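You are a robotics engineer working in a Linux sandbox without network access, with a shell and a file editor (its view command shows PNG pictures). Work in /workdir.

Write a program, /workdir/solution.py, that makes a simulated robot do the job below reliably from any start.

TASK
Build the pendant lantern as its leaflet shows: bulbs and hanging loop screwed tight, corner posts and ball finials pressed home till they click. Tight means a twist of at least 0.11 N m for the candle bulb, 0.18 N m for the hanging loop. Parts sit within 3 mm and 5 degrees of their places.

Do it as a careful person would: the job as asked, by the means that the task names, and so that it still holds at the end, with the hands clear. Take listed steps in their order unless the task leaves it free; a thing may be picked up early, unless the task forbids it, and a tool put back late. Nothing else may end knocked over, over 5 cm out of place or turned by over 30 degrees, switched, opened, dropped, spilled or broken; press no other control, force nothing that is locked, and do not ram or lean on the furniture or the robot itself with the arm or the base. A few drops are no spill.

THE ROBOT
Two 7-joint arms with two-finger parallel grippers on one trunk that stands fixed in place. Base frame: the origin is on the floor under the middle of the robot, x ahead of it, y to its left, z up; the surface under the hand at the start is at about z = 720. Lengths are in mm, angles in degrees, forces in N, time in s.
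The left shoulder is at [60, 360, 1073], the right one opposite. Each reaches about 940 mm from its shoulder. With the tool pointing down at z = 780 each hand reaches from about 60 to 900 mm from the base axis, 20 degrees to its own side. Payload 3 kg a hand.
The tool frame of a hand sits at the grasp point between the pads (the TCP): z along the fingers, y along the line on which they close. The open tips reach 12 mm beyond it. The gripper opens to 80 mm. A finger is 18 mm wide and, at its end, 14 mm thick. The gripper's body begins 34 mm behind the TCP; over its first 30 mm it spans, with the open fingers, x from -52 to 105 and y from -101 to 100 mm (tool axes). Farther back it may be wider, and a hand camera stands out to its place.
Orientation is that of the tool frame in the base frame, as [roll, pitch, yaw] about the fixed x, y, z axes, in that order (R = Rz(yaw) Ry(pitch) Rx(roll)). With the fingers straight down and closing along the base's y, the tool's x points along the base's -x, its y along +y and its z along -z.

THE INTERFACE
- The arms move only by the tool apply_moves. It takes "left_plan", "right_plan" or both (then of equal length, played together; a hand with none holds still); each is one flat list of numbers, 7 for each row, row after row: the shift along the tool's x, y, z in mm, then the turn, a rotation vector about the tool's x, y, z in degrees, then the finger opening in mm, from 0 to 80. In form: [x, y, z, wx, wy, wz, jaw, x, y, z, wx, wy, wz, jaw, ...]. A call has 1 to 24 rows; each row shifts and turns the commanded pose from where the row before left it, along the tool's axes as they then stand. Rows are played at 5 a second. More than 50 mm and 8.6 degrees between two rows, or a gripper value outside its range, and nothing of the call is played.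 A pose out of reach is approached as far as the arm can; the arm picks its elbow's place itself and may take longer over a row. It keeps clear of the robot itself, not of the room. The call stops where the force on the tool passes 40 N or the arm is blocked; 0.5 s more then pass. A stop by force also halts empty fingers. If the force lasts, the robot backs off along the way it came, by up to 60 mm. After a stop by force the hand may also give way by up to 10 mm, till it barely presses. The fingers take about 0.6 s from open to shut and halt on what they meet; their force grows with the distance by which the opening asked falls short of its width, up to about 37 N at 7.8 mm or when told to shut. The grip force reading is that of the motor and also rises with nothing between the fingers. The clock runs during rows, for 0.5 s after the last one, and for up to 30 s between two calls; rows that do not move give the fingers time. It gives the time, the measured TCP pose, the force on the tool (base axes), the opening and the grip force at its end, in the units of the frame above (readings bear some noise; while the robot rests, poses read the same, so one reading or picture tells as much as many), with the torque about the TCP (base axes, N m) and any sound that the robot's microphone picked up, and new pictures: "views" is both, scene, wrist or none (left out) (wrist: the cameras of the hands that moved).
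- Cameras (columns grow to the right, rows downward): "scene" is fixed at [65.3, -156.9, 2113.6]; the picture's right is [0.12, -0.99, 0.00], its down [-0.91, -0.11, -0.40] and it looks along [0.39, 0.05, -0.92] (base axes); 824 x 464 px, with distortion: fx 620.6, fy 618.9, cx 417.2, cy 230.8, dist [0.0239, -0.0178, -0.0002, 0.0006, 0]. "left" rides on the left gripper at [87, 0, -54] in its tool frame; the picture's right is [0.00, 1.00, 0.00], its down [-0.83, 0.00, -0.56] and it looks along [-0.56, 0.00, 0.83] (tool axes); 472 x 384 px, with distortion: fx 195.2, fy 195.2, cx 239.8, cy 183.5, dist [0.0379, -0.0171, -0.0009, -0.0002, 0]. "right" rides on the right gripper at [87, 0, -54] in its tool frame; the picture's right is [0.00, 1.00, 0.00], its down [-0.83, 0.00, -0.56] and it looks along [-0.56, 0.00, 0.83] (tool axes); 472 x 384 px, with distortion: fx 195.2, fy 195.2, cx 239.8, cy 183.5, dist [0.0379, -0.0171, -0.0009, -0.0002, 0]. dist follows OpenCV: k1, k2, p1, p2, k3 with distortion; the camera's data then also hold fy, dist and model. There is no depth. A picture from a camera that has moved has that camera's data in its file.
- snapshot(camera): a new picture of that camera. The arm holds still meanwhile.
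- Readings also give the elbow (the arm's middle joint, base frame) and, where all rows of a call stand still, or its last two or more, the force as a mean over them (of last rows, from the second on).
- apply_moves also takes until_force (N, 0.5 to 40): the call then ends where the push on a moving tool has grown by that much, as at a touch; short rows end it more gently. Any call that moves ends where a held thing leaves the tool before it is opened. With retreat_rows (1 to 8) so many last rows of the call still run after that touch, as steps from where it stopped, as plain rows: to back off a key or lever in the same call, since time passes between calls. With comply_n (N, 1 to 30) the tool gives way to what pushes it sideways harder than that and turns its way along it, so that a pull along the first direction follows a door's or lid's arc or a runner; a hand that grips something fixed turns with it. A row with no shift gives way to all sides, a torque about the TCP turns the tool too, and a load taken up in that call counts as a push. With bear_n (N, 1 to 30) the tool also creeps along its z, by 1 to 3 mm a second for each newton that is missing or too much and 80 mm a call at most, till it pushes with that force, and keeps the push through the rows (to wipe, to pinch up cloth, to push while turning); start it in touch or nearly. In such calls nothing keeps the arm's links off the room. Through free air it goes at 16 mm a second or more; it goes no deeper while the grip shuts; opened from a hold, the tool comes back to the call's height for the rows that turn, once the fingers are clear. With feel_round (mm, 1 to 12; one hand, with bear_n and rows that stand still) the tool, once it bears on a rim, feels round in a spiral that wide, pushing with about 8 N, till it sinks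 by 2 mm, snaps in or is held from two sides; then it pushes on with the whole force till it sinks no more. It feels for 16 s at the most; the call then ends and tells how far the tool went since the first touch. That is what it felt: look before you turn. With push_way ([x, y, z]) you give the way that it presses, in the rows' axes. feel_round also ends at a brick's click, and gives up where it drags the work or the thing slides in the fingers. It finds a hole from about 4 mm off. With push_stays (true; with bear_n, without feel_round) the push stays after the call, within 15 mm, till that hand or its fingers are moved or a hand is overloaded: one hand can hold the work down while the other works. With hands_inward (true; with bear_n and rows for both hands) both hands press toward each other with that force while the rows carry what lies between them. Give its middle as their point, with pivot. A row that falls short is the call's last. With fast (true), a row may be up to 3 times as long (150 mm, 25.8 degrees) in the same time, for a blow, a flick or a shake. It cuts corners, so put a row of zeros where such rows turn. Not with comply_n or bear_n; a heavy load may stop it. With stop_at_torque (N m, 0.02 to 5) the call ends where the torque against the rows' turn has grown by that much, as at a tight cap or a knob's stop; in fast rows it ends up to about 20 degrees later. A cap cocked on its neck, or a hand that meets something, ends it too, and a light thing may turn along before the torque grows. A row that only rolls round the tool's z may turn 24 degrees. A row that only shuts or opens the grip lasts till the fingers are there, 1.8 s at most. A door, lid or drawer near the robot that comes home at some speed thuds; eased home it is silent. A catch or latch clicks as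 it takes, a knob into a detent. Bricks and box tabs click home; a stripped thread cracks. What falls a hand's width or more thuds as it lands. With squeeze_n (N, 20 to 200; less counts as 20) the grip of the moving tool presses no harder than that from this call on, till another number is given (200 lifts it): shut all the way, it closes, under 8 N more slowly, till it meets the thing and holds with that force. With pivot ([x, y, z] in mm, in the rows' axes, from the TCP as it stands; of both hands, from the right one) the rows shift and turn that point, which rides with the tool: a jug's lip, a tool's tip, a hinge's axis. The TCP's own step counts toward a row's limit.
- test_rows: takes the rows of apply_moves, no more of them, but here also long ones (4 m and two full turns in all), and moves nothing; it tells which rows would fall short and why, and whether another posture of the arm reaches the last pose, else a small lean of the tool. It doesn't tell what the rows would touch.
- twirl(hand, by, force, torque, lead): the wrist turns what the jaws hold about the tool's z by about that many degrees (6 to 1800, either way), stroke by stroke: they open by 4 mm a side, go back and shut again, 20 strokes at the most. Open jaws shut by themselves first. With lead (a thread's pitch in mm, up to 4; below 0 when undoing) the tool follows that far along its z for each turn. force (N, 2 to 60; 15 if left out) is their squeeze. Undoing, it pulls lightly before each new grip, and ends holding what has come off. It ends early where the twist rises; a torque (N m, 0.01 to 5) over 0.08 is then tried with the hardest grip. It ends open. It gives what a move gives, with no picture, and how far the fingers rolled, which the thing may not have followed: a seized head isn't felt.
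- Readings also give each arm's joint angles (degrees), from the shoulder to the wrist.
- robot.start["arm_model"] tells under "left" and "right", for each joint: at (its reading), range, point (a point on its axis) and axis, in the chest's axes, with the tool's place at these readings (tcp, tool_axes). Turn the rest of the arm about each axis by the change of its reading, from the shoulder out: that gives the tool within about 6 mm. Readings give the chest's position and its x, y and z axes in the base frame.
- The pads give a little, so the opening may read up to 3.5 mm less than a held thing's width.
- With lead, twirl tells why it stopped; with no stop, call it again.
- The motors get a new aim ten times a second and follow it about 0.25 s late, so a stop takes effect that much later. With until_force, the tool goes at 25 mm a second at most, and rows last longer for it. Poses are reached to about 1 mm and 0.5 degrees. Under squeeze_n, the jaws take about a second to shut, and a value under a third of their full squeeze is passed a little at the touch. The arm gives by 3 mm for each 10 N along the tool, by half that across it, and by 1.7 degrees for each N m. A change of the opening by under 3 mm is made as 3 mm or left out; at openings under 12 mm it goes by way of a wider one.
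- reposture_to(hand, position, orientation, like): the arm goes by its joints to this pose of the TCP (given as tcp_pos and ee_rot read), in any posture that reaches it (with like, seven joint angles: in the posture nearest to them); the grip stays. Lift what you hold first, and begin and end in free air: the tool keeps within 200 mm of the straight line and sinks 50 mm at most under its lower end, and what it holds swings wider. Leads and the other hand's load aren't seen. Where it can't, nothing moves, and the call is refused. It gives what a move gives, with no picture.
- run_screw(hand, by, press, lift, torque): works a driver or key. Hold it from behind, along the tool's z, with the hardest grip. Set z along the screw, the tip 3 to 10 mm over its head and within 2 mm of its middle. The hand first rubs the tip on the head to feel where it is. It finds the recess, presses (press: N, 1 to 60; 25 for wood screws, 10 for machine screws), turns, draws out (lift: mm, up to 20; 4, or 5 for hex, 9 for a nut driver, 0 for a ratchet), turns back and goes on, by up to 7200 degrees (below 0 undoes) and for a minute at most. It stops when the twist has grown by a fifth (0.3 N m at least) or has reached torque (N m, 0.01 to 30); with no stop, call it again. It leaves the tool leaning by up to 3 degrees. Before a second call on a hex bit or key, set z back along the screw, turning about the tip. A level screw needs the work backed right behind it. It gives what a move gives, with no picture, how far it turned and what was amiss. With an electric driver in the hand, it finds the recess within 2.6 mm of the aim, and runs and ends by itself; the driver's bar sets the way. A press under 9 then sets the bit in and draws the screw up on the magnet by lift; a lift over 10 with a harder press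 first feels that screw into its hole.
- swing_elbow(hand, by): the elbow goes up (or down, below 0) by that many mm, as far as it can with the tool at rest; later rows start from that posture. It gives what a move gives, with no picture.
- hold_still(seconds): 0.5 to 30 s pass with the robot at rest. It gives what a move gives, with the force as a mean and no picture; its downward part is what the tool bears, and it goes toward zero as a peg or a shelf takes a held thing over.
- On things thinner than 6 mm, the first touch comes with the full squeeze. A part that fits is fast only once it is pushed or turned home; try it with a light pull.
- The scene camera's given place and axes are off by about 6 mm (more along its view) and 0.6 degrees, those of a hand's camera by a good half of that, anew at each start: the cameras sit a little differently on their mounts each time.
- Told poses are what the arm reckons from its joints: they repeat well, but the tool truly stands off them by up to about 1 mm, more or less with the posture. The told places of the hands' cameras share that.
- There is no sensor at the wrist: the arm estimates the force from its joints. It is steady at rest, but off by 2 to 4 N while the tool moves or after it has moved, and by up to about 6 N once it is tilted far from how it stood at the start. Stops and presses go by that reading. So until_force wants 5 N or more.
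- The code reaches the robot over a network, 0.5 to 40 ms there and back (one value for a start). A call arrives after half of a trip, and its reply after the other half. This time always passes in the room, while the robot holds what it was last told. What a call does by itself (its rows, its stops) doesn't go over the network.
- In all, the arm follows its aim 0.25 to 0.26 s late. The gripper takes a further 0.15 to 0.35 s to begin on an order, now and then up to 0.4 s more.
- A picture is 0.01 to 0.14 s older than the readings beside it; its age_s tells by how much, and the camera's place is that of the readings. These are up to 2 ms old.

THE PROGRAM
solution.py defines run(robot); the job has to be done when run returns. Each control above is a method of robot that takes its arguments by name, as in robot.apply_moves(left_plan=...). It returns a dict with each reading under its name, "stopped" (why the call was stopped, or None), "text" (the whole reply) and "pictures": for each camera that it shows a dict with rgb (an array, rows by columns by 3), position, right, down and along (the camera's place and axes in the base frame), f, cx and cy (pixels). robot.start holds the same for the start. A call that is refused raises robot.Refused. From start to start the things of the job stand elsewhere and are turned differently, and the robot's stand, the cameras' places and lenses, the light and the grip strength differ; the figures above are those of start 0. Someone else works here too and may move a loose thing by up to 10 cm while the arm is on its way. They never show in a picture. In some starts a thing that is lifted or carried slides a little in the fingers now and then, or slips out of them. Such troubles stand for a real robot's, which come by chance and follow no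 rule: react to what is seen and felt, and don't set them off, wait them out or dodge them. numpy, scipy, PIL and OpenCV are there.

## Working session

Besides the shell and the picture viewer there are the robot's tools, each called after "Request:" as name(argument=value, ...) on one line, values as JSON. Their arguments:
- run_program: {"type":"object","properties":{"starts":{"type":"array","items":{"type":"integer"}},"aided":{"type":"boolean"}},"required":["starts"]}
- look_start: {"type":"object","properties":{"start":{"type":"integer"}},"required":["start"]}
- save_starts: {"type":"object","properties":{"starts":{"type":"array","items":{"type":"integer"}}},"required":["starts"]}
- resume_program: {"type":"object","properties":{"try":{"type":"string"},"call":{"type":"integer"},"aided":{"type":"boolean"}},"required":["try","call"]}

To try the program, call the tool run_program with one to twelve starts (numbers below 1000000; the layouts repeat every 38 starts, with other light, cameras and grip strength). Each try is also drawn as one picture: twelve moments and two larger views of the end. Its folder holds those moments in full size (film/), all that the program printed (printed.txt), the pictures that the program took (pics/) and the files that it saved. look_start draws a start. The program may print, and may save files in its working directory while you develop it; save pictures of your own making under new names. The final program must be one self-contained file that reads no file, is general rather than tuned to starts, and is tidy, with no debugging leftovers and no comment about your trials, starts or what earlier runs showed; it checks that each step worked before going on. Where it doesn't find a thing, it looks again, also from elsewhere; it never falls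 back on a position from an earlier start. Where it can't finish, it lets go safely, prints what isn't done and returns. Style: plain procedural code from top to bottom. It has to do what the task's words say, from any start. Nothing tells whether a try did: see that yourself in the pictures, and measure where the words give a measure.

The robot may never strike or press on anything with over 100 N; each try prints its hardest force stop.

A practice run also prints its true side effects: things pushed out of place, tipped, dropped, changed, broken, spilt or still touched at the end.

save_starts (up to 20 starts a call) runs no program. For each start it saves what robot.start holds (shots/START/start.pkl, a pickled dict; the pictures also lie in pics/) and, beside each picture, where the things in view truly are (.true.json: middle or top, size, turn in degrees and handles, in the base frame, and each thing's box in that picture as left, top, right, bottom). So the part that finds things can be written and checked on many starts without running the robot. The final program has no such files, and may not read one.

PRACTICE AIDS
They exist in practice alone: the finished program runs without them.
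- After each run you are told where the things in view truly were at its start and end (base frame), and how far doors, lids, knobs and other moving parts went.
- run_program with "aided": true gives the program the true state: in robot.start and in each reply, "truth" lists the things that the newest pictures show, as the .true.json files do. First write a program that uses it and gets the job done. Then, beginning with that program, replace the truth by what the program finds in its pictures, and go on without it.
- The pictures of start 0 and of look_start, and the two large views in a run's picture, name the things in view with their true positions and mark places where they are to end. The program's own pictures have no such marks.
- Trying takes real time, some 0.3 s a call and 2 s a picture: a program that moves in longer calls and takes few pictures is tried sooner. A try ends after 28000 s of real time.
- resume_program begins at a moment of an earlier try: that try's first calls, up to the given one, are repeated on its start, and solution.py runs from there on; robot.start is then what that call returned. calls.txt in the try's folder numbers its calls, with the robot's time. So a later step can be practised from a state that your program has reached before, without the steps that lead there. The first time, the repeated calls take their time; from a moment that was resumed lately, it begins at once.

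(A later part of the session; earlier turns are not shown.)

```bash
cd /workdir && sed -n 1,290p src/s9_job.py
```

```text
# ---------------------------------------------------------------- handling

THREADS = {"bulb": dict(lead=2.5, twist=0.22, sweep=180), "loop": dict(lead=1.5, twist=0.3, sweep=270)}
TWIRL_JAW = 48.0
CLICKING = ("post", "finial")
TOUCH, PRESS = 7.0, 28.0
PECKS = np.vstack([np.zeros((1, 3)), 1.4 * compass(6)[[0, 3, 1, 4, 2, 5]],
                   2.8 * compass(12)[[0, 6, 1, 7, 11, 5, 2, 8, 10, 4, 3, 9]]])


def lower(hand, tool, speed, force=TOUCH):
    """Go to a pose or till the hand meets something. Gives how far above the pose it ends."""
    play(hand, line(ARMS[hand]["aim"], tool, speed), until_force=force)
    return tool_pose(hand)[2, 3] - tool[2, 3]


def rise(hand, by):
    move(hand, shift(z=by) @ ARMS[hand]["aim"], 8.0)


def opening(thing, tool):
    """An opening that passes the thing easily and still leaves room round the fingers."""
    least, points = span(thing["kind"], inverse(tool) @ thing["pose"]), obstacles(besides(thing))
    return least + next((more for more in (16, 11, 8) if hand_room(tool, least + more, points) > 3), 6)


def look_again(thing, view):
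    """See in a close picture that the loose things are where they were, and bring this one's pose up to date."""
    for other in [thing] + [one for one in besides(thing, the("base")) if one["seat"] is None]:
        points = carry(other["pose"], CORES[other["kind"]])
        seen = in_sight(view, points, posed(besides(other)))
        if seen.mean() > 0.6 and sample(view["colours"], project(view, points[seen]))[:, GREEN].mean() > 0.6:
            raise Setback(f"a {other['kind']} is no longer where it was")
    kind, others = thing["kind"], posed(besides(thing))
    pose, agree = fit_either_way(kind, thing["pose"], [view], others, 4)
    if agree < 0.5 and not on_base(pose):  # it may lean on a neighbour
        leaning = fit(SHAPES[kind], shift(z=4) @ thing["pose"], [view], ANY_WAY, others, 8)
        pose, agree = leaning if leaning[1] > 0.75 else (pose, agree)
    if agree < 0.45:
        raise Setback(f"the {kind} does not look as it did")
    thing["pose"] = pose


def close_on(hand, thing, tool):
    """Come down over a thing and grip it."""
    if lower(hand, tool, 5.0, 10.0) > 4:
        raise Setback(f"the hand met something on its way to the {thing['kind']}")
    wide = span(thing["kind"], inverse(tool) @ thing["pose"])
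    if not 0.45 * wide < set_jaws(hand, 0) < wide + 4:
        raise Setback(f"the fingers did not close on the {thing['kind']}")


def loosened(hand):
    """Whether the opening tells that the held thing has slid since its grip was last measured."""
    return bool(abs(reading(hand, "grip_width") - ARMS[hand]["load"]["width"]) > 0.5)


def seen_grip(hand, view, off):
    """How the held thing sits in the fingers, and whether it has slid by more than so many mm."""
    thing, tool, others = ARMS[hand]["load"], view["tool"], posed(besides())
    axes = turn(z=heading(tool[:3, 1]) - 90)[:3, :3]

    def fitted(drop, aside, down):
        return fit(SHAPES[thing["kind"]], shift(z=-drop) @ tool @ thing["grip"], [view],
                   [aside, 0.2, down, 0.3, 1.5 * down, 0.3 * down], others, 2 + 2.5 * down, axes)

    near, near_agree = fitted(0, off, off)
    drops = (0, 8, 16, 24, 32) if loosened(hand) else (0,)
    far, far_agree = likeliest(thing["kind"], [fitted(drop, 1.5, 4) for drop in drops], [view], others)
    slid = far_agree > (0.5 if loosened(hand) else max(near_agree + 0.1, 0.5)) and apart(near, far) > 2
    return inverse(tool) @ (far if slid else near) if slid or near_agree > 0.5 else thing["grip"], slid


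def check_load(hand, hover, view):
    """Measure the grip near a pose, where the held thing stands out best from what is behind it."""
    load, others, points = ARMS[hand]["load"], posed(besides()), obstacles(besides())
    hover = shift(z=30 * loosened(hand)) @ hover
    tools = [hover] + [shift(*out * (way + 0.25 * UP)) @ hover for out in (40, 80) for way in compass(8)]
    costs = strain(hand, tools, [view["jaw"]] * len(tools), 0, points)
    tools = [hover] + [tool for tool, cost in zip(tools, costs)
                       if cost < 8 and load_room(load, tool, points) > 10 and within_table(tool[:3, 3]) > 100]

    def worth(tool):
        edges = edge_points({**view, "tool": tool}, SHAPES[load["kind"]], tool @ load["grip"], others)
        return len(edges) * (1 - apart(tool, hover) / 2000)

    travel(hand, max(tools, key=worth))
    load.update(grip=seen_grip(hand, look(hand), 0.8)[0], width=reading(hand, "grip_width"))


def take(thing, hand, grip):
    """Pick a thing up. Gives False where a close look shows that it wants another plan."""
    planned = tool_for(thing["kind"], thing["pose"], grip)
    ARMS[hand]["jaw"] = opening(thing, planned)
    travel(hand, shift(z=LIFT) @ planned, planned)
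    look_again(thing, look(hand))
    tool = tool_for(thing["kind"], thing["pose"], grip)
    if apart(tool, planned) > 8 or np.linalg.norm(turn_between(tool, planned)) > 12 or \
            hand_room(tool, opening(thing, tool), obstacles(besides(thing))) <= 0:
        return False
    set_jaws(hand, opening(thing, tool))
    move(hand, shift(z=LIFT - 8) @ tool)
    close_on(hand, thing, tool)
    thing["grip"] = shift(*carry(inverse(tool_pose(hand)), tool[:3, 3]) * (1, 0, 1)) @ inverse(tool) @ thing["pose"]
    ARMS[hand]["load"], thing["width"] = thing, reading(hand, "grip_width")
    rise(hand, LIFT)
    LINK["clicked"] = False
    if loosened(hand):
        raise Setback(f"the {thing['kind']} slid in the fingers")
    return True


def let_go(hand, pose):
    """Open the fingers round the held thing, which stands at this pose, and rise clear of it."""
    thing, arm = ARMS[hand]["load"], ARMS[hand]
    thing["pose"] = pose
    set_jaws(hand, opening(thing, arm["aim"]))
    arm["load"] = None
    rise(hand, LIFT)


def peck_in(hand, tool, depth, pecks):
    """From just over a tool pose at a mouth, go so deep into it, trying these offsets. Tells whether it went."""
    arm, weight = ARMS[hand], -reading(hand, "force")[2]
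    for peck in pecks @ turn(z=heading(tool[:3, 1]) + 90)[:3, :3].T:
        if lower(hand, shift(*peck + 3 * UP) @ tool, 3.0, 10.0) > 4:
            return LINK["clicked"]
        if lower(hand, shift(*peck - min(depth, 7) * UP) @ tool, 1.5) < 3.5:
            if depth < 8 or lower(hand, shift(*peck - depth * UP) @ tool, 4.0) < max(depth - 25, 4):
                return True
        if LINK["clicked"]:
            return True
        deepest = arm["aim"]
        rise(hand, tool[2, 3] + 5 - deepest[2, 3])
        if -reading(hand, "force")[2] > weight + 9:  # the part holds fast, and what took it comes up with it
            move(hand, deepest, 3.0)
            return True
    return False


def set_down(hand, end, leeway=15.0):
    """Put the held thing down at a resting pose, or where it touches no more than leeway above that."""
    thing = ARMS[hand]["load"]
    slot = thing["kind"] == "post" and not lies(end) and end[2, 3] > TABLE_Z + 4
    if slot or loosened(hand):
        check_load(hand, shift(z=LIFT) @ end @ inverse(thing["grip"]), look(hand))
    tool = end @ inverse(thing["grip"])
    travel(hand, shift(z=LIFT) @ tool, tool)
    if slot:
        down = peck_in(hand, shift(z=RACK_TOP - RACK_FLOOR) @ tool, RACK_TOP - RACK_FLOOR, PECKS)
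    else:
        down = lower(hand, tool_for(thing["kind"], end, thing["grip"]), 4.0) < leeway
    if not down:
        raise Setback(f"something is in the way of setting the {thing['kind']} down")
    let_go(hand, end)


def sight_lantern(view):
    """The shift and turn that take the lantern from where it is thought to be to where this picture shows it."""
    host = next((roof for roof in every("roof") if roof["seat"] is not None), the("base"))
    form, load = SHAPES[host["kind"]], ARMS[view["hand"]]["load"]
    others = posed(besides(host)) + ([(SHAPES[load["kind"]], view["tool"] @ load["grip"])] if load else [])
    pose, agree = fit(form, host["pose"], [view], [2, 2, 0.7, 0.2, 0.2, 1], others)
    note('   SIGHT', host["kind"], len(edge_points(view, form, host["pose"], others)), '%.2f' % agree)
    if agree < 0.3 and len(edge_points(view, form, host["pose"], others)) > 80:
        raise Setback("the lantern is no longer where it was")
    return pose @ inverse(host["pose"]) if agree > 0.4 else np.eye(4)


def insert(hand, end):
    """Bring the held part over its place and lower it there. Gives its pose."""
    thing, view = ARMS[hand]["load"], look(hand)
    kind, depth = thing["kind"], STEPS[thing["kind"]]["mouth"] - STEPS[thing["kind"]]["low"]
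    for attempt, pecks in enumerate((PECKS[:7], PECKS[:7], PECKS)):
        check_load(hand, shift(z=depth + 15) @ end @ inverse(thing["grip"]), view)
        tool = end @ inverse(thing["grip"])
        travel(hand, shift(z=depth + 15) @ tool, tool)
        for gap in (7, 4):
            view = look(hand)
            mouth = sight_lantern(view) @ shift(z=depth) @ end
            mouth = shift(*mouth[:3, 3]) @ turn(z=heading(mouth[:3, 0]))
            tool = mouth @ inverse(thing["grip"])
            lower(hand, shift(z=gap) @ tool, 3.0)
        doubtful = attempt == 0 and (loosened(hand) or seen_grip(hand, view, 0.3)[1])
        if not doubtful and peck_in(hand, tool, depth, pecks):
            return shift(z=-depth) @ mouth
        rise(hand, max(tool[2, 3] + 15 - ARMS[hand]["aim"][2, 3], 10))
    raise Setback(f"the {kind} does not go onto its place")


def widest_sweep(thing, spot, wanted):
    """The hand and the range of yaws that best give so long a free turn over an upright part."""
    points, found = obstacles(besides(thing)), []
    for hand in HANDS:
        yaws = easy_yaw(hand, spot) + np.arange(-150, 151, 10)
        costs = strain(hand, [hand_pose(spot - 7 * UP, yaw) for yaw in yaws], [TWIRL_JAW] * len(yaws), LIFT, points)
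        detours = (apart(ARMS[hand]["aim"], thing["pose"]) + np.abs(yaws - hand_angles(hand, ARMS[hand]["aim"])[0])) / 200
        found += [(min(yaws[j] - yaws[i], wanted) - 4 * costs[i:j + 1].max() - detours[j], hand, yaws[i], yaws[j])
                  for i, j in itertools.combinations(range(len(yaws)), 2)]
    if max(found)[0] == -np.inf:
        raise Setback(f"no hand has room over the {thing['kind']}")
    return max(found)[1:]


def press_home(hand):
    """Push straight down till the part has clicked."""
    for force in (PRESS, PRESS + 6):
        if not LINK["clicked"]:
            lower(hand, shift(z=-34) @ ARMS[hand]["aim"], 1.5, force)


def press_on_top(thing):
    """Press a part home with the tips of the shut fingers. Gives the hand that did it."""
    top, found = carry(thing["pose"], SHAPES[thing["kind"]]["corners"][:, 2].max() * UP), []
    for hand, lean in itertools.product(HANDS, (0, 12, -12, 24, -24)):
        tools = [hand_pose(top, easy_yaw(hand, top) + yaw, lean) @ shift(5 * np.sign(lean), 0, -12)
                 for yaw in range(-150, 151, 15)]
        costs = strain(hand, tools, [TWIRL_JAW] * len(tools), LIFT, obstacles(besides(thing)))
        detours = [(apart(ARMS[hand]["aim"], tool) + np.linalg.norm(turn_between(ARMS[hand]["aim"], tool))) / 800
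                   for tool in tools]
        found += [(cost + detour + abs(lean) / 3, hand, tool) for cost, detour, tool in zip(costs, detours, tools)]
    cost, hand, tool = min(found, key=lambda way: way[0])
    if cost == np.inf:
        raise Setback(f"no hand has room over the {thing['kind']}")
    travel(hand, shift(z=14) @ tool, tool)
    set_jaws(hand, 0)
    press_home(hand)
    rise(hand, LIFT)
    set_jaws(hand, TWIRL_JAW)
    if not LINK["clicked"]:
        raise Setback(f"the {thing['kind']} does not click")
    return hand


def screw_tight(thing):
    """Turn a part that stands on its thread till it has twice borne the full twist. Gives the hand that did it."""
    kind, thread = thing["kind"], THREADS[thing["kind"]]
    spot = carry(thing["pose"], STEPS[kind]["standing"][0] * UP)
    hand, least, most = widest_sweep(thing, spot, thread["sweep"])
    arm = ARMS[hand]
    arm["jaw"] = TWIRL_JAW
    travel(hand, hand_pose(spot + LIFT * UP, most), hand_pose(spot, most))
    look_again(thing, look(hand))
    spot = carry(thing["pose"], STEPS[kind]["standing"][0] * UP)
    if lower(hand, hand_pose(spot, most), 5.0, 10.0) > 4:
        raise Setback(f"the hand met something on its way to the {kind}")
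    held = 0
    for _ in range(int(16 / thread["lead"] * 360 / min(most - least, 120))):
        first = most if kind == "bulb" else most + 5 - (most + 5 - heading(thing["pose"][:3, 0])) % 180
        play(hand, sweep(hand, arm["aim"], hand_pose(spot, first), 25.0))
        reply = command("twirl", hand=hand, by=float(np.clip(first - least, 20, 178)), force=15, lead=thread["lead"],
                        torque=thread["twist"])
        arm.update(aim=tool_pose(hand), rests=0)
        set_jaws(hand, TWIRL_JAW)
        rolled = first - hand_angles(hand, tool_pose(hand))[0]
        sunk = min(rolled * thread["lead"] / 360, thing["pose"][2, 3] - TABLE_Z - STEPS[kind]["seat"])
        spot, thing["pose"] = spot - sunk * UP, thing["pose"] @ shift(z=-sunk) @ turn(z=-rolled)
        held = held + 1 if "rose to the torque" in (reply["stopped"] or "") else 0
        if held == 2:
            rise(hand, LIFT)
            return hand
    raise Setback(f"the {kind} does not come tight")


def check_seat(hand, thing, place):
    """See that a part sits where it belongs, and count it as built in."""
    views = [look(hand)]
    move_base(sight_lantern(views[0]) @ the("base")["pose"])
    kind, base = thing["kind"], the("base")["pose"]
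    seat = shift(*place, STEPS[kind]["seat"]) @ turn(z=heading(thing["pose"][:3, 0]) - heading(base[:3, 0]))
    for eye, yaws in ((hand, ()), (hand, (-60, 60)), (hand, (120, 0, -120)), (other_hand(hand), (-120, -40, 40, 120))):
        views += close_views(eye, middle_of(kind, base @ seat), yaws)
        pose, agree = fit(SHAPES[kind], base @ seat, views, [1, 1, 3, 0.3, 0.3, 2], posed(besides(thing)))
        note('   SEAT', kind, pose[:3, 3] - (base @ seat)[:3, 3], '%.2f' % agree)
        if agree > 0.45 and (np.abs(pose - base @ seat)[:3, 3] < (3, 3, 4)).all():
            thing.update(pose=base @ seat, seat=seat)
            return
    raise Setback(f"the {kind} does not sit right")


# ---------------------------------------------------------------- the job

FAILED = []  # the hands and tool poses at which a carry of the present step has ended in a setback


def alike(a, b):
    return apart(a, b) < 15 and np.linalg.norm(turn_between(a, b)) < 18
```

```bash
cd /workdir && sed -n 291,560p src/s9_job.py
```

```text
def workable(thing, ways):
    """The easiest of these ways that the arm can follow through, those that have failed before last."""
    def ends(way):
        return thing["pose"] @ inverse(way[2]), way[3] @ inverse(way[2])

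    def failures(way):
        return sum(way[1] == hand and alike(tool, pose) for hand, pose in FAILED for tool in ends(way))

    tried = []
    for way in sorted(ways, key=failures):
        (_, hand, grip, end), (pick, put) = way, ends(way)
        if failures(way) > 1 or len(tried) == 8:
            break
        if any(hand == was and alike(pick, a) and alike(put, b) for was, a, b in tried):
            continue
        tried.append((hand, pick, put))
        lifted, jaw, step = shift(z=LIFT) @ pick, span(thing["kind"], grip), STEPS[thing["kind"]]
        hover = shift(z=step["mouth"] - step["low"] + 15 if on_base(end) else LIFT) @ put
        ARMS[hand]["load"], thing["grip"] = thing, grip
        corners = find_way(hand, postures(hand, [lifted])[0], lifted, hover, put, jaw, thing)
        ARMS[hand]["load"] = None
        if corners:
            return thing, hand, grip, end
    return None


def on_base(pose):
    return np.abs(carry(inverse(the("base")["pose"]), pose[:3, 3])[:2]).max() < 85


def transfer(thing, hand, grip, end):
    """Carry out a plan. Gives False where a close look shows that it wants another."""
    note('PLAN', thing["kind"], hand, desc(thing["pose"]), 'pick', hand_angles(hand, thing["pose"] @ inverse(grip)), 'to', end[:3, 3], hand_angles(hand, end @ inverse(grip)))
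    FAILED.append((hand, thing["pose"] @ inverse(grip)))
    taken = take(thing, hand, grip)
    if taken:
        FAILED[-1] = hand, end @ inverse(grip)
        if on_base(end):
            thing["pose"] = insert(hand, end)
        else:
            set_down(hand, end)
    FAILED.pop()
    return taken


def loose(kind):
    return [thing for thing in every(kind) if thing["seat"] is None]


def way_aside(thing):
    return workable(thing, carries_aside(thing, seat_order(thing["kind"])[-1]))


def way_to_room(thing):
    """A plan to move a part aside that keeps the hands from this one, or None."""
    middle = middle_of(thing["kind"], thing["pose"])
    near = [(np.linalg.norm(middle_of(kind, other["pose"]) - middle), other) for kind in ORDER for other in loose(kind)
            if other is not thing and (kind != "post" or lies(other["pose"]))]
    near = [other for distance, other in sorted(near, key=lambda pair: pair[0]) if distance < 200]
    if effort(thing, obstacles(besides(thing, *near))) >= effort(thing, obstacles(besides(thing))) - 2:
        return None
    near.sort(key=lambda other: effort(thing, obstacles(besides(thing, other))))
    return next(filter(None, map(way_aside, near)), None)


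def push_out(thing, choices=pushes_of, force=10.0):
    """If a push of the shut fingers can free a thing for gripping, make it. All then has to be looked for anew."""
    for _, hand, start, end in choices(thing):
        if not any(hand == was and alike(start, pose) for was, pose in FAILED):
            note('PUSH', thing["kind"], hand, desc(thing["pose"]), start[:3, 3], hand_angles(hand, start), end[:3, 3])
            FAILED.append((hand, start))
            ARMS[hand]["jaw"] = 14.0
            travel(hand, shift(z=LIFT) @ start, start)
            set_jaws(hand, 0)
            if lower(hand, start, 4.0) < 4:
                lower(hand, end, 2.0, force)
                lower(hand, start, 4.0, 15.0)
            rise(hand, LIFT)
            raise Setback(f"it took a push to get at a {thing['kind']}")


def next_carry(kind, places):
    """The plan that brings a part of this kind nearer to one of these places, if it can be to the first."""
    def ways_to(thing, place):
        return [] if askew(thing) else carries_to_seat(kind, thing["pose"], place, obstacles(besides(thing)))

    def plans():
        for ways, thing in choices:
            yield workable(thing, ways)
            yield workable(thing, carries_aside(thing, places[0]))
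        for _, thing in choices:
            yield from (workable(thing, ways_to(thing, place)) for place in places[1:])
            yield way_to_room(thing)

    choices = sorted(((ways_to(thing, places[0]), thing) for thing in loose(kind)),
                     key=lambda choice: (not on_base(choice[1]["pose"]), choice[0][0][0] if choice[0] else np.inf))
    plan = next(filter(None, plans()), None)
    if plan is None:
        for _, thing in choices:
            push_out(thing)
            if not on_base(thing["pose"]):
                push_out(thing, pushes_of_lantern, 25.0)
        FAILED.clear()
        raise Setback(f"no {kind} is within reach" if choices else f"no {kind} is to be seen")
    return plan


def bring(kind, places):
    """Get a part of this kind onto one of these places. Gives it and the hand that still holds it."""
    for _ in range(8):
        thing, hand, grip, end = next_carry(kind, places)
        if transfer(thing, hand, grip, end) and on_base(end):
            return thing, hand
    raise Setback(f"no {kind} could be brought to its place")


def stands_on(thing, place):
    """Whether a part stands on this place, pushed home or not."""
    at, step = inverse(the("base")["pose"]) @ thing["pose"], STEPS[thing["kind"]]
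    return at[2, 2] > 0.97 and np.allclose(at[:2, 3], place, atol=6) and step["seat"] - 8 < at[2, 3] < step["low"] + 5


def build_in(kind, places):
    """Build in one part of this kind, at one of these places."""
    thing = next((thing for thing in loose(kind) for place in places if stands_on(thing, place)), None)
    hand = nearest_hand(the("base")["pose"][:3, 3])
    if thing is None:
        thing, hand = bring(kind, places)
        if kind == "post" and ARMS[hand]["aim"][2, 2] < -0.6:
            press_home(hand)
        let_go(hand, thing["pose"])
    if kind in CLICKING and not LINK["clicked"]:
        hand = press_on_top(thing)
    if kind in THREADS:
        checkpoint('screw')
        hand = screw_tight(thing)
    check_seat(hand, thing, min(places, key=lambda place: apart(the("base")["pose"] @ shift(*place), thing["pose"])))
    LINK["clicked"] = False


def clear_ahead(step):
    """Before a step, move parts aside that the hands could hardly get at from then on."""
    for kind in ORDER[ORDER.index(step):]:
        stages = ORDER[ORDER.index(step):ORDER.index(kind) + 1]
        for thing in loose(kind):
            for _ in range(4):
                if any(effort(thing, outlook(thing, stage)) < HARD for stage in reversed(stages)):
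                    break
                plan = way_aside(thing) or way_to_room(thing)
                if plan is None and effort(thing, obstacles(besides(thing))) == np.inf:
                    push_out(thing)
                if plan is None or transfer(*plan) and plan[0] is thing:
                    break


def open_places(kind):
    taken = [thing["seat"][:2, 3] for thing in every(kind) if thing["seat"] is not None]
    return [place for place in seat_order(kind) if not any(np.allclose(place, other) for other in taken)]


def to_do():
    """The kind of each part that is not built in yet, in the leaflet's order."""
    return [kind for kind in ORDER for _ in range(missing(kind) + len(loose(kind)))]


def put_back(hand):
    """Put the held thing back where it came from, or else on a free spot of the table."""
    thing, aim = ARMS[hand]["load"], ARMS[hand]["aim"]
    home = thing["pose"]
    away = (aim @ thing["grip"] - home)[:3, 3]
    if np.linalg.norm(away[:2]) < 8 and lower(hand, shift(z=-away[2]) @ aim, 3.0) < LIFT - 7:
        let_go(hand, home)
        return
    lower(hand, shift(z=30) @ aim, 5.0, 15.0)
    try:
        set_down(hand, home, LIFT)
    except Setback:
        if not holds(hand):
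            raise
        lowest = carry(home, SHAPES[thing["kind"]]["corners"])[:, 2].min()
        lower(hand, shift(z=30) @ ARMS[hand]["aim"], 5.0, 15.0)
        set_down(hand, shift(*free_spots(thing)[0] - (*middle_of(thing["kind"], home)[:2], lowest)) @ home, LIFT)


def free_hand(hand):
    """After a setback, put back what the hand still holds and lift it clear."""
    arm = ARMS[hand]
    if arm["load"] and holds(hand):
        put_back(hand)
    else:
        arm["load"] = None
        set_jaws(hand, arm["jaw"] or reading(hand, "grip_width") + 10)
        if arm["aim"][2, 3] < SURVEY_Z:
            rise(hand, 20)


def look_over():
    """Free both hands and find out where everything is."""
    for hand in HANDS:
        free_hand(hand)
    views = scan()
    if "backdrops" in ROOM:
        take_stock(views)
    else:
        first_survey(views)
    checkpoint('scanned')
    for kind in filter(missing, STEPS):
        search(kind, views)


def build(unsure=True):
    """Work through the leaflet. After a setback, look the table over and try again."""
    setbacks, cleared = 0, None
    while setbacks < 7 and (unsure or to_do()):
        try:
            if unsure:
                look_over()
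                checkpoint('surveyed')
                unsure, cleared = False, None
            kind = to_do()[0]
            if cleared != kind and setbacks < 3:
                clear_ahead(kind)
                cleared = kind
            checkpoint(kind)
            build_in(kind, open_places(kind))
            setbacks = 0
            FAILED.clear()
        except Setback as setback:
            print(f"Setback: {setback}.")
            note('SETBACK', setback, [f.name for f in traceback.extract_tb(setback.__traceback__)])
            setbacks, unsure = setbacks + 1, True


def put_down_here(hand):
    """Lower what the hand holds till it touches, and let go."""
    if ARMS[hand]["load"]:
        lower(hand, shift(z=TABLE_Z + 14 - ARMS[hand]["aim"][2, 3]) @ ARMS[hand]["aim"], 4.0)
        let_go(hand, tool_pose(hand) @ ARMS[hand]["load"]["grip"])


def withdraw():
    """End with both hands empty and clear of the work, and tell what is not done."""
    for hand, action in itertools.product(HANDS, (free_hand, put_down_here, park)):
        try:
            action(hand)
        except Setback as setback:
            print(f"Setback: {setback}.")
    print(f"Not built in: {', '.join(to_do())}." if to_do() else "The lantern is built.")


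def run(robot):
    connect(robot)
    for hand in HANDS:
        aim = ARMS[hand]["aim"]
        play(hand, line(aim, shift(z=max(SURVEY_Z - aim[2, 3], 0) + 2) @ aim, 30.0))
    build()
    withdraw()
```

```bash
cd /workdir && cat src/s7_find.py
```

```text
# ---------------------------------------------------------------- finding things

KIT = {"base": 1, "roof": 1, "block": 1, "rack": 1, "post": 4, "bulb": 3, "sleeve": 3, "cup": 3, "loop": 1,
       "collar": 1, "finial": 4}
# The height of its foot and its tilt, for each part that can lie on its side.
LYING = {"bulb": (20.6, 97), "finial": (7.8, 86), "loop": (14.8, 103.6), "sleeve": (12, 90), "post": (6, 90)}
CELL = 2.0
EYE_LEEWAY = [4, 4, 4, 0.5, 0.5, 0.5]
ANY_WAY = [4, 4, 4, 12, 12, 12]  # the leeway of a thing that does not rest flat


def lies(pose):
    return bool(abs(pose[2, 2]) < 0.7)


def ways_to_rest(kind):
    """The poses in which a thing can rest on the table, its middle over the origin."""
    poses = [shift(z=LYING[kind][0]) @ turn(y=LYING[kind][1]) @ turn(z=90)] if kind in LYING else []
    poses += [np.eye(4)] if kind not in ("bulb", "post") else []
    return [shift(*-carry(pose, SHAPES[kind]["middle"])[:2], TABLE_Z) @ pose for pose in poses]


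def askew(thing):
    """Whether a thing leans or lies on something, so that a grip on it can't be trusted for building."""
    kind, pose = thing["kind"], thing["pose"]
    if angle(pose[:3, 2], UP) < 8:
        return False
    rest = ways_to_rest(kind)[0]
    return (abs(angle(pose[:3, 2], UP) - angle(rest[:3, 2], UP)) > 12
            or middle_of(kind, pose)[2] > middle_of(kind, rest)[2] + 3)


def body(kind):
    """A thing's largest solid."""
    return max(SHAPES[kind]["solids"], key=lambda solid: np.ptp(solid["corners"], axis=0).prod())


def core(kind):
    """Points spread through the inside of a thing, where it has its main colour."""
    form, dice = SHAPES[kind], np.random.default_rng(0)
    points = dice.uniform(form["corners"].min(0), form["corners"].max(0), (3000, 3))
    depths = [(points @ solid["planes"][:, :3].T + solid["planes"][:, 3]).max(1) for solid in form["solids"]
              if solid["colour"] == body(kind)["colour"]]
    return points[np.min(depths, axis=0) < -1][:150]


CORES = {kind: core(kind) for kind in KIT}


def table_grid(cell, z):
    x, y = np.meshgrid(np.arange(160, 1150, cell), np.arange(-850, 700, cell), indexing="ij")
    return np.dstack([x, y, np.full_like(x, z)])


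def covered(view, shapes, grow, colour=None):
    return cv2.dilate(paint(view, shapes, colour), cv2.getStructuringElement(cv2.MORPH_ELLIPSE, (2 * grow + 1,) * 2))


def ballots(view, things):
    """For each pixel beside the hand: its colour shares, or a sixth share where a known thing shows."""
    known = covered(view, posed(things), 2)[..., None]
    hand = covered(view, gripper_at(view["tool"], view["jaw"]), 8)[..., None]
    shares = np.dstack([view["colours"] * (1 - known), known]) * (1 - hand)
    return np.pad(shares[2:-2, 2:-2], ((2, 2), (2, 2), (0, 0)))


def likely_poses(kind, views, things):
    """Where the pictures show an unclaimed patch like this thing: groups of poses, the best place first."""
    if kind == "post":
        yield from ((1, [rack["pose"] @ shift(x, 0, RACK_FLOOR)]) for rack in every("rack") for x in RACK_SLOTS)
    form, papers, found = SHAPES[kind], [ballots(view, things) for view in views], []
    half = int(form["radius"] / CELL) + 8
    for rest in ways_to_rest(kind):
        grid = table_grid(CELL, carry(rest, body(kind)["corners"])[:, 2].mean())
        coarse = [project(view, cv2.resize(grid, None, fx=0.2, fy=0.2)).astype(np.float32) for view in views]
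        votes = sum(sample(np.dstack([paper[..., body(kind)["colour"]], paper[..., GREEN], paper[..., :5].sum(2)]),
                           cv2.resize(pixels, grid.shape[1::-1])) for paper, pixels in zip(papers, coarse))
        own, green, count = cv2.split(votes)
        alike = np.clip((0.7 * own + 0.3 * count - 1.3 * green) / (count + 0.1), 0, 1)
        taken = np.clip((count - 2 * green) / (count + 0.1), 0, 1)
        turns = range(0, 360, 10) if lies(rest) or len(form["solids"]) > 2 or form["radius"] > 60 else [0]
        scores = []
        for degrees in turns:
            inside = np.zeros((2 * half + 1,) * 2, np.uint8)
            for solid in form["solids"]:
                flat = carry(turn(z=degrees) @ rest, solid["corners"])[:, 1::-1] / CELL + half
                cv2.fillConvexPoly(inside, cv2.convexHull(np.round(16 * flat).astype(np.int32)), 1, shift=4)
            around = cv2.dilate(inside, cv2.getStructuringElement(cv2.MORPH_ELLIPSE, (9, 9))) - inside
            scores.append(cv2.filter2D(alike, -1, inside / inside.sum()) - cv2.filter2D(taken, -1, around / around.sum()))
        scores = np.array(scores)
        best = scores.max(0)
        for _ in range(8):
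            row, column = np.unravel_index(best.argmax(), best.shape)
            here = scores[:, row, column]
            peaks = (here >= np.roll(here, 1)) & (here >= np.roll(here, -1)) & (here > 0.9 * here.max())
            ways = np.array(turns)[peaks]
            found.append((here.max(), [shift(*grid[row, column, :2]) @ turn(z=degrees) @ rest for degrees in ways]))
            cv2.circle(best, (int(column), int(row)), half // 2, -1.0, -1)
    yield from sorted((pair for pair in found if pair[0] > 0.15), key=lambda pair: -pair[0])


def best_views(kind, pose, views, others, count):
    """The views that show a thing largest and most of it."""
    points = carry(pose, CORES[kind])
    shares = [in_sight(view, points, others).mean() for view in views]
    worth = [share ** 2 / np.linalg.norm(camera(view)[:3, 3] - points.mean(0)) for view, share in zip(views, shares)]
    return [views[i] for i in np.argsort(worth)[::-1][:count] if shares[i] > 0.3]


def fit_resting(kind, pose, views, others, off=5.0, count=3):
    """Fit a thing that rests somewhere, from a pose that may be so many mm off."""
    views = best_views(kind, pose, views, others, count)
    if not views:
        return pose, 0.0
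    form = SHAPES[kind]
    spin = min(np.degrees(off / form["radius"]), 20)
    if lies(pose):
        leeway, axes = [off, off, 0.2, 0, 5 if kind == "bulb" else 0.5, spin], turn(z=heading(pose[:3, 2]))[:3, :3]
    else:
        tip = 1.0 if kind == "post" else 0
        leeway, axes = [off, off, 0, tip, tip, 3 if kind == "post" else spin], np.eye(3)
    nearest = min(np.linalg.norm(camera(view)[:3, 3] - carry(pose, form["middle"])) for view in views)
    return fit(form, pose, views, leeway, others, np.clip(1.5 * off * views[0]["focal"][0] / nearest, 3, 12), axes)


def traces(kind, view, others):
    """For each pixel: above zero where it has this thing's colour for no other known reason, below zero on the table."""
    colour = body(kind)["colour"]
    own = view["colours"][..., colour] * (1 - covered(view, others, 2, colour))
    trace = (own - 2 * view["colours"][..., GREEN]) * (1 - covered(view, gripper_at(view["tool"], view["jaw"]), 8))
    return np.pad(trace[2:-2, 2:-2], 2)


def likeliest(kind, fits, views, others):
    """That of some (pose, agreement) pairs which best accounts for edges and traces; in doubt the first."""
    marks = [traces(kind, view, others) for view in views]
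    covers = [sum((mark * paint(view, [(SHAPES[kind], pose)])).sum() for mark, view in zip(marks, views))
              for pose, _ in fits]
    merits = np.array([agree for _, agree in fits]) + np.array(covers) / max(np.abs(covers).max(), 50)
    merits[0] += 0.02
    return fits[merits.argmax()]


def fit_either_way(kind, pose, views, others, off=5.0, count=3):
    """Fit a resting thing and, if it lies, see whether it fits better with its ends swapped."""
    views = best_views(kind, pose, views, others, count)
    pose, agree = fit_resting(kind, pose, views, others, off)
    if not lies(pose):
        return pose, agree
    pivot, axis = middle_of(kind, pose), UP
    if kind == "post":
        pivot, axis = carry(pose, body(kind)["corners"].mean(0)), pose[:3, 1]
    swapped = fit_resting(kind, nudged(pose, np.hstack([0, 0, 0, 180 * axis]), pivot), views, others, off)
    return likeliest(kind, [(pose, agree), swapped], views, others)


def missing(kind):
    return KIT[kind] - len(every(kind))


def locate(kind, views, guesses=(), count=3):
    """Add the missing things of this kind to the known ones, as far as the views show them."""
    wanted, others, found = missing(kind), posed(besides()), []
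    tries = itertools.chain([(0.6, [pose]) for pose in guesses], likely_poses(kind, views, besides()))
    for score, poses in tries if wanted else []:
        pose, agree = max((fit_either_way(kind, pose, views, others, count=count) for pose in poses),
                          key=lambda pair: pair[1])
        taken = [thing["pose"] for thing in besides() if thing["kind"] == kind] + [pose for pose, _, _ in found]
        middle = middle_of(kind, pose)
        new = all(np.linalg.norm(middle - middle_of(kind, at)) > 14 for at in taken)
        if new and agree > 0.5 and within_table(middle) > -10:
            found.append((pose, agree, score))
        if sum(agree > 0.65 for _, agree, _ in found) == wanted:
            break
    found.sort(key=lambda one: -one[1] - one[2])
    THINGS.extend({"kind": kind, "pose": pose, "seat": None} for pose, _, _ in found[:wanted])


def map_clutter(views):
    """Find the table's top, and what stands on it besides the kit."""
    cell, papers = 10.0, [ballots(view, besides()) for view in views]

    def votes(z):
        return sum(sample(paper, project(view, table_grid(cell, z))) for paper, view in zip(papers, views))

    def filled(shares):
        return (shares[..., GREEN] < 0.5) & (shares[..., :4].sum(2) >= shares[..., 5])

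    def opened(mask, size):
        return cv2.morphologyEx(mask.astype(np.uint8), cv2.MORPH_OPEN, np.ones((size, size))) > 0

    grid, shares = table_grid(cell, TABLE_Z), votes(TABLE_Z + 4)
    table = cv2.boxPoints(cv2.minAreaRect(grid[opened(shares[..., GREEN] > 0.9, 5)][:, :2].astype(np.float32)))
    ROOM["edges"] = ConvexHull(table).equations
    wall = grid[..., 0] > np.sort(table[:, 0])[2] - 20
    taken = opened(filled(shares) & (within_table(grid) > 15), 3)
    wooden = opened(taken & (shares[..., WOOD] > 0.4 * shares.sum(2)), 2)
    leaflets = taken & ~wall & (cv2.dilate(wooden.astype(np.uint8), np.ones((25, 25))) == 0)
    count = np.cumsum(taken, axis=0)
    depth = cell * (count - np.maximum.accumulate(np.where(taken, 0, count), axis=0))
    taken, points = taken | wall, []
    for height in np.arange(4, 290, cell):  # a leaflet leans back; the rest is as high as the views allow
        above = taken & np.where(leaflets, 1.65 * depth > height, filled(votes(TABLE_Z + height + cell)) | wall)
        points.append(grid[taken & (cv2.erode(above.astype(np.uint8), np.ones((3, 3))) == 0)] + height * UP)
        taken = above
    ROOM["clutter"] = np.vstack(points)


def scan(yaw=0):
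    """Pictures of the whole table from above, the cameras looking toward yaw."""
    views = []
    for hand, lanes in zip(HANDS, ((-480, -300, -120), (380, 210, 40))):
        for number, y in enumerate(lanes):
            for x, lean in ((480, 25), (680, 15))[::(-1) ** number]:
                travel(hand, hand_pose((x, y, SURVEY_Z), yaw, lean))
                if ARMS[hand]["jaw"] < 80:
                    set_jaws(hand, 80)
                views.append(look(hand))
    return views


def close_views(hand, place, yaws):
    """Close pictures of a place from as many of these sides as the arm has room for."""
    views = []
    for yaw in yaws:
        for distance, lean in itertools.product((190, 250, 310), (10, 0, 25)):
            tool = hand_pose((0, 0, 0), easy_yaw(hand, place) + yaw, lean)
            tool[:3, 3] = place - carry(tool @ EYES[hand], distance * UP)
            if strain(hand, [tool], [80], 0, obstacles(besides()))[0] < 6:
                ARMS[hand]["jaw"] = 80.0
                travel(hand, tool)
                views.append(look(hand))
                break
    return views


def nearest_hand(place):
    return min(HANDS, key=lambda hand: stretch(hand, place))


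def calibrate(hand, views):
    """Find how a camera truly sits on its hand, by looking at one large part from all round."""
    thing = min((the("base"), the("roof")), key=lambda one: stretch(hand, one["pose"][:3, 3]))
    form, others, before = SHAPES[thing["kind"]], posed(besides(thing)), EYES[hand]
    close = close_views(hand, carry(thing["pose"], form["middle"]), (-120, -40, 40, 120))
    own = close + [view for view in views if view["hand"] == hand]
    pose, _ = fit(form, thing["pose"], own, [6, 6, 0, 0, 0, 2], others, 12, eye_leeway=EYE_LEEWAY)
    if fit(form, pose, close or own, np.zeros(6), others, 2)[1] < 0.55:
        EYES[hand] = before
        raise Setback(f"the {thing['kind']} is no longer where it was")
    thing["pose"] = pose


def first_survey(views):
    """Find everything on the table, and calibrate both cameras."""
    THINGS.clear()
    locate("base", views, count=1)
    base = the("base")
    for hand, off in zip(HANDS, (5, 0)):
        base["pose"], _ = fit(SHAPES["base"], base["pose"], [view for view in views if view["hand"] == hand],
                              [off, off, 0, 0, 0, off], reach=8, eye_leeway=EYE_LEEWAY)
    for kind in KIT:
        locate(kind, views)
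    map_clutter(views)
    for hand in reversed(HANDS):
        calibrate(hand, views)
    take_stock(views)
    ROOM.update(home=the("base")["pose"], backdrops=[cv2.dilate(ballots(view, THINGS), np.ones((7, 7))) for view in views])


def move_base(pose):
    """Note where the base stands, and with it all that is built on it."""
    the("base")["pose"] = shift(*pose[:2, 3], TABLE_Z) @ turn(z=heading(pose[:3, 0]))
    for thing in THINGS:
        if thing["seat"] is not None:
            thing["pose"] = the("base")["pose"] @ thing["seat"]


def take_stock(views):
    """Find anew where the base and all loose things are."""
    base = the("base")
    loose = [thing for thing in besides(base) if thing["seat"] is None]
    THINGS[:] = besides(*loose)
    built = besides(base)
    places = ([shift(*(poses[0][:2, 3] - base["pose"][:2, 3])) @ base["pose"] @ turn(z=degrees)
               for degrees in range(-40, 41, 10)] for _, poses in likely_poses("base", views, []))
    for poses in itertools.chain([[base["pose"]]], places):
        pose, agree = max((fit_resting("base", pose, views, [(SHAPES[one["kind"]], pose @ one["seat"]) for one in built], 7)
                           for pose in poses), key=lambda pair: pair[1])
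        if agree > 0.55:
            move_base(pose)
            break
    else:
        raise Setback("the base is not to be seen")
    for kind in KIT:
        locate(kind, views, [thing["pose"] for thing in loose if thing["kind"] == kind and not askew(thing)])
    map_clutter(views)


# ---------------------------------------------------------------- finding a part that has strayed

def clouds(kind, views):
    """The clouds of points that a scan shows newly in this thing's colour, the clearest first."""
    cell = 5.0
    marks = [np.minimum(traces(kind, view, posed(besides())), backdrop[..., body(kind)["colour"]] < 0.2)
             for view, backdrop in zip(views, ROOM["backdrops"])]
    grid = np.stack([table_grid(cell, TABLE_Z + height) for height in np.arange(5, 270, cell)])
    inside, votes = within_table(grid[0]) > 0, np.zeros(grid.shape[:3])
    for level, points in zip(votes, grid):
        for mark, view in zip(marks, views):
            coarse = project(view, cv2.resize(points, None, fx=0.5, fy=0.5)).astype(np.float32)
            level += sample(mark, cv2.resize(coarse, points.shape[1::-1])) * inside
    labels, count = ndimage.label(ndimage.binary_dilation(votes > 1.5))
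    weights = ndimage.sum_labels(np.maximum(votes - 1.5, 0) ** 2, labels, np.arange(count) + 1)
    return [grid[(labels == label + 1) & (votes > max(1.5, 0.4 * votes[labels == label + 1].max()))]
            for label in np.argsort(-weights)[:4]]


def poses_over(kind, cloud, views):
    """Poses near a cloud in which a thing covers its traces in the views, each with how well it does."""
    form, dice, count, tries = SHAPES[kind], np.random.default_rng(0), 24, 60
    marks, tree = [cv2.GaussianBlur(traces(kind, view, posed(besides())), (0, 0), 1) for view in views], cKDTree(cloud)
    places, turns = dice.choice(cloud, count), Rotation.from_quat(dice.normal(size=(count, 4)))
    for step in np.geomspace(1, 0.02, 30):
        noise = dice.normal(size=(tries, count, 6)) * step * np.linspace(0, 1, tries)[:, None, None]
        places = (places + 20 * noise[..., :3]).reshape(-1, 3)
        turns = Rotation.from_rotvec(noise[..., 3:].reshape(-1, 3)) * turns[np.tile(np.arange(count), tries)]
        points = places[:, None] + (CORES[kind] - form["middle"]) @ turns.as_matrix().transpose(0, 2, 1)
        scores = np.mean([sample(mark, project(view, points)).mean(1) for mark, view in zip(marks, views)], axis=0)
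        outside, sunk = tree.query(places)[0] - 0.5 * form["radius"], TABLE_Z - points[..., 2].min(1)
        scores -= (np.maximum(outside, 0) + np.maximum(sunk, 0)) / 20
        best = scores.reshape(tries, count).argmax(0) * count + np.arange(count)
        places, turns, scores = places[best], turns[best], scores[best]
    return [(score, shift(*place) @ turn(*twist) @ shift(*-form["middle"]))
            for score, place, twist in zip(scores, places, turns.as_rotvec(degrees=True))]


def buried(kind, pose):
    """Whether a pose would put a thing inside the wood of the rack or the block."""
    points = carry(pose, CORES[kind])
    return any((distance_to(form, at, points) < -2).mean() > 0.25 for form, at in posed(every("rack") + every("block")))


def identify(kind, cloud, views):
    """Add a thing that rests on or against others at a cloud, if close views show one there."""
    fits = [fit(SHAPES[kind], pose, views, ANY_WAY, posed(besides()), 4)
            for score, pose in poses_over(kind, cloud, views) if score > 0.1]
    fits = [(pose, agree) for pose, agree in fits if agree > 0.55 and not buried(kind, pose)]
    if fits:
        pose = likeliest(kind, fits, views, posed(besides()))[0]
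        if lies(pose):
            step = {"post": 90, "roof": 90, "loop": 180}.get(kind, 1)
            pose = pose @ turn(z=step * round((heading(pose[2, :3]) - 90) / step))
        THINGS.append({"kind": kind, "pose": fit_either_way(kind, pose, views, posed(besides()), 8)[0], "seat": None})


def search(kind, views):
    """Look for missing things: closely where a scan shows their colour, and then all over from other sides."""
    for cloud in clouds(kind, views):
        if missing(kind):
            close = close_views(nearest_hand(cloud.mean(0)), cloud.mean(0), (-120, -40, 40, 120))
            if len(close) > 1:
                identify(kind, cloud, close)
    for yaw in (-70, 70):
        if missing(kind):
            locate(kind, scan(yaw))
    map_clutter(views)
```

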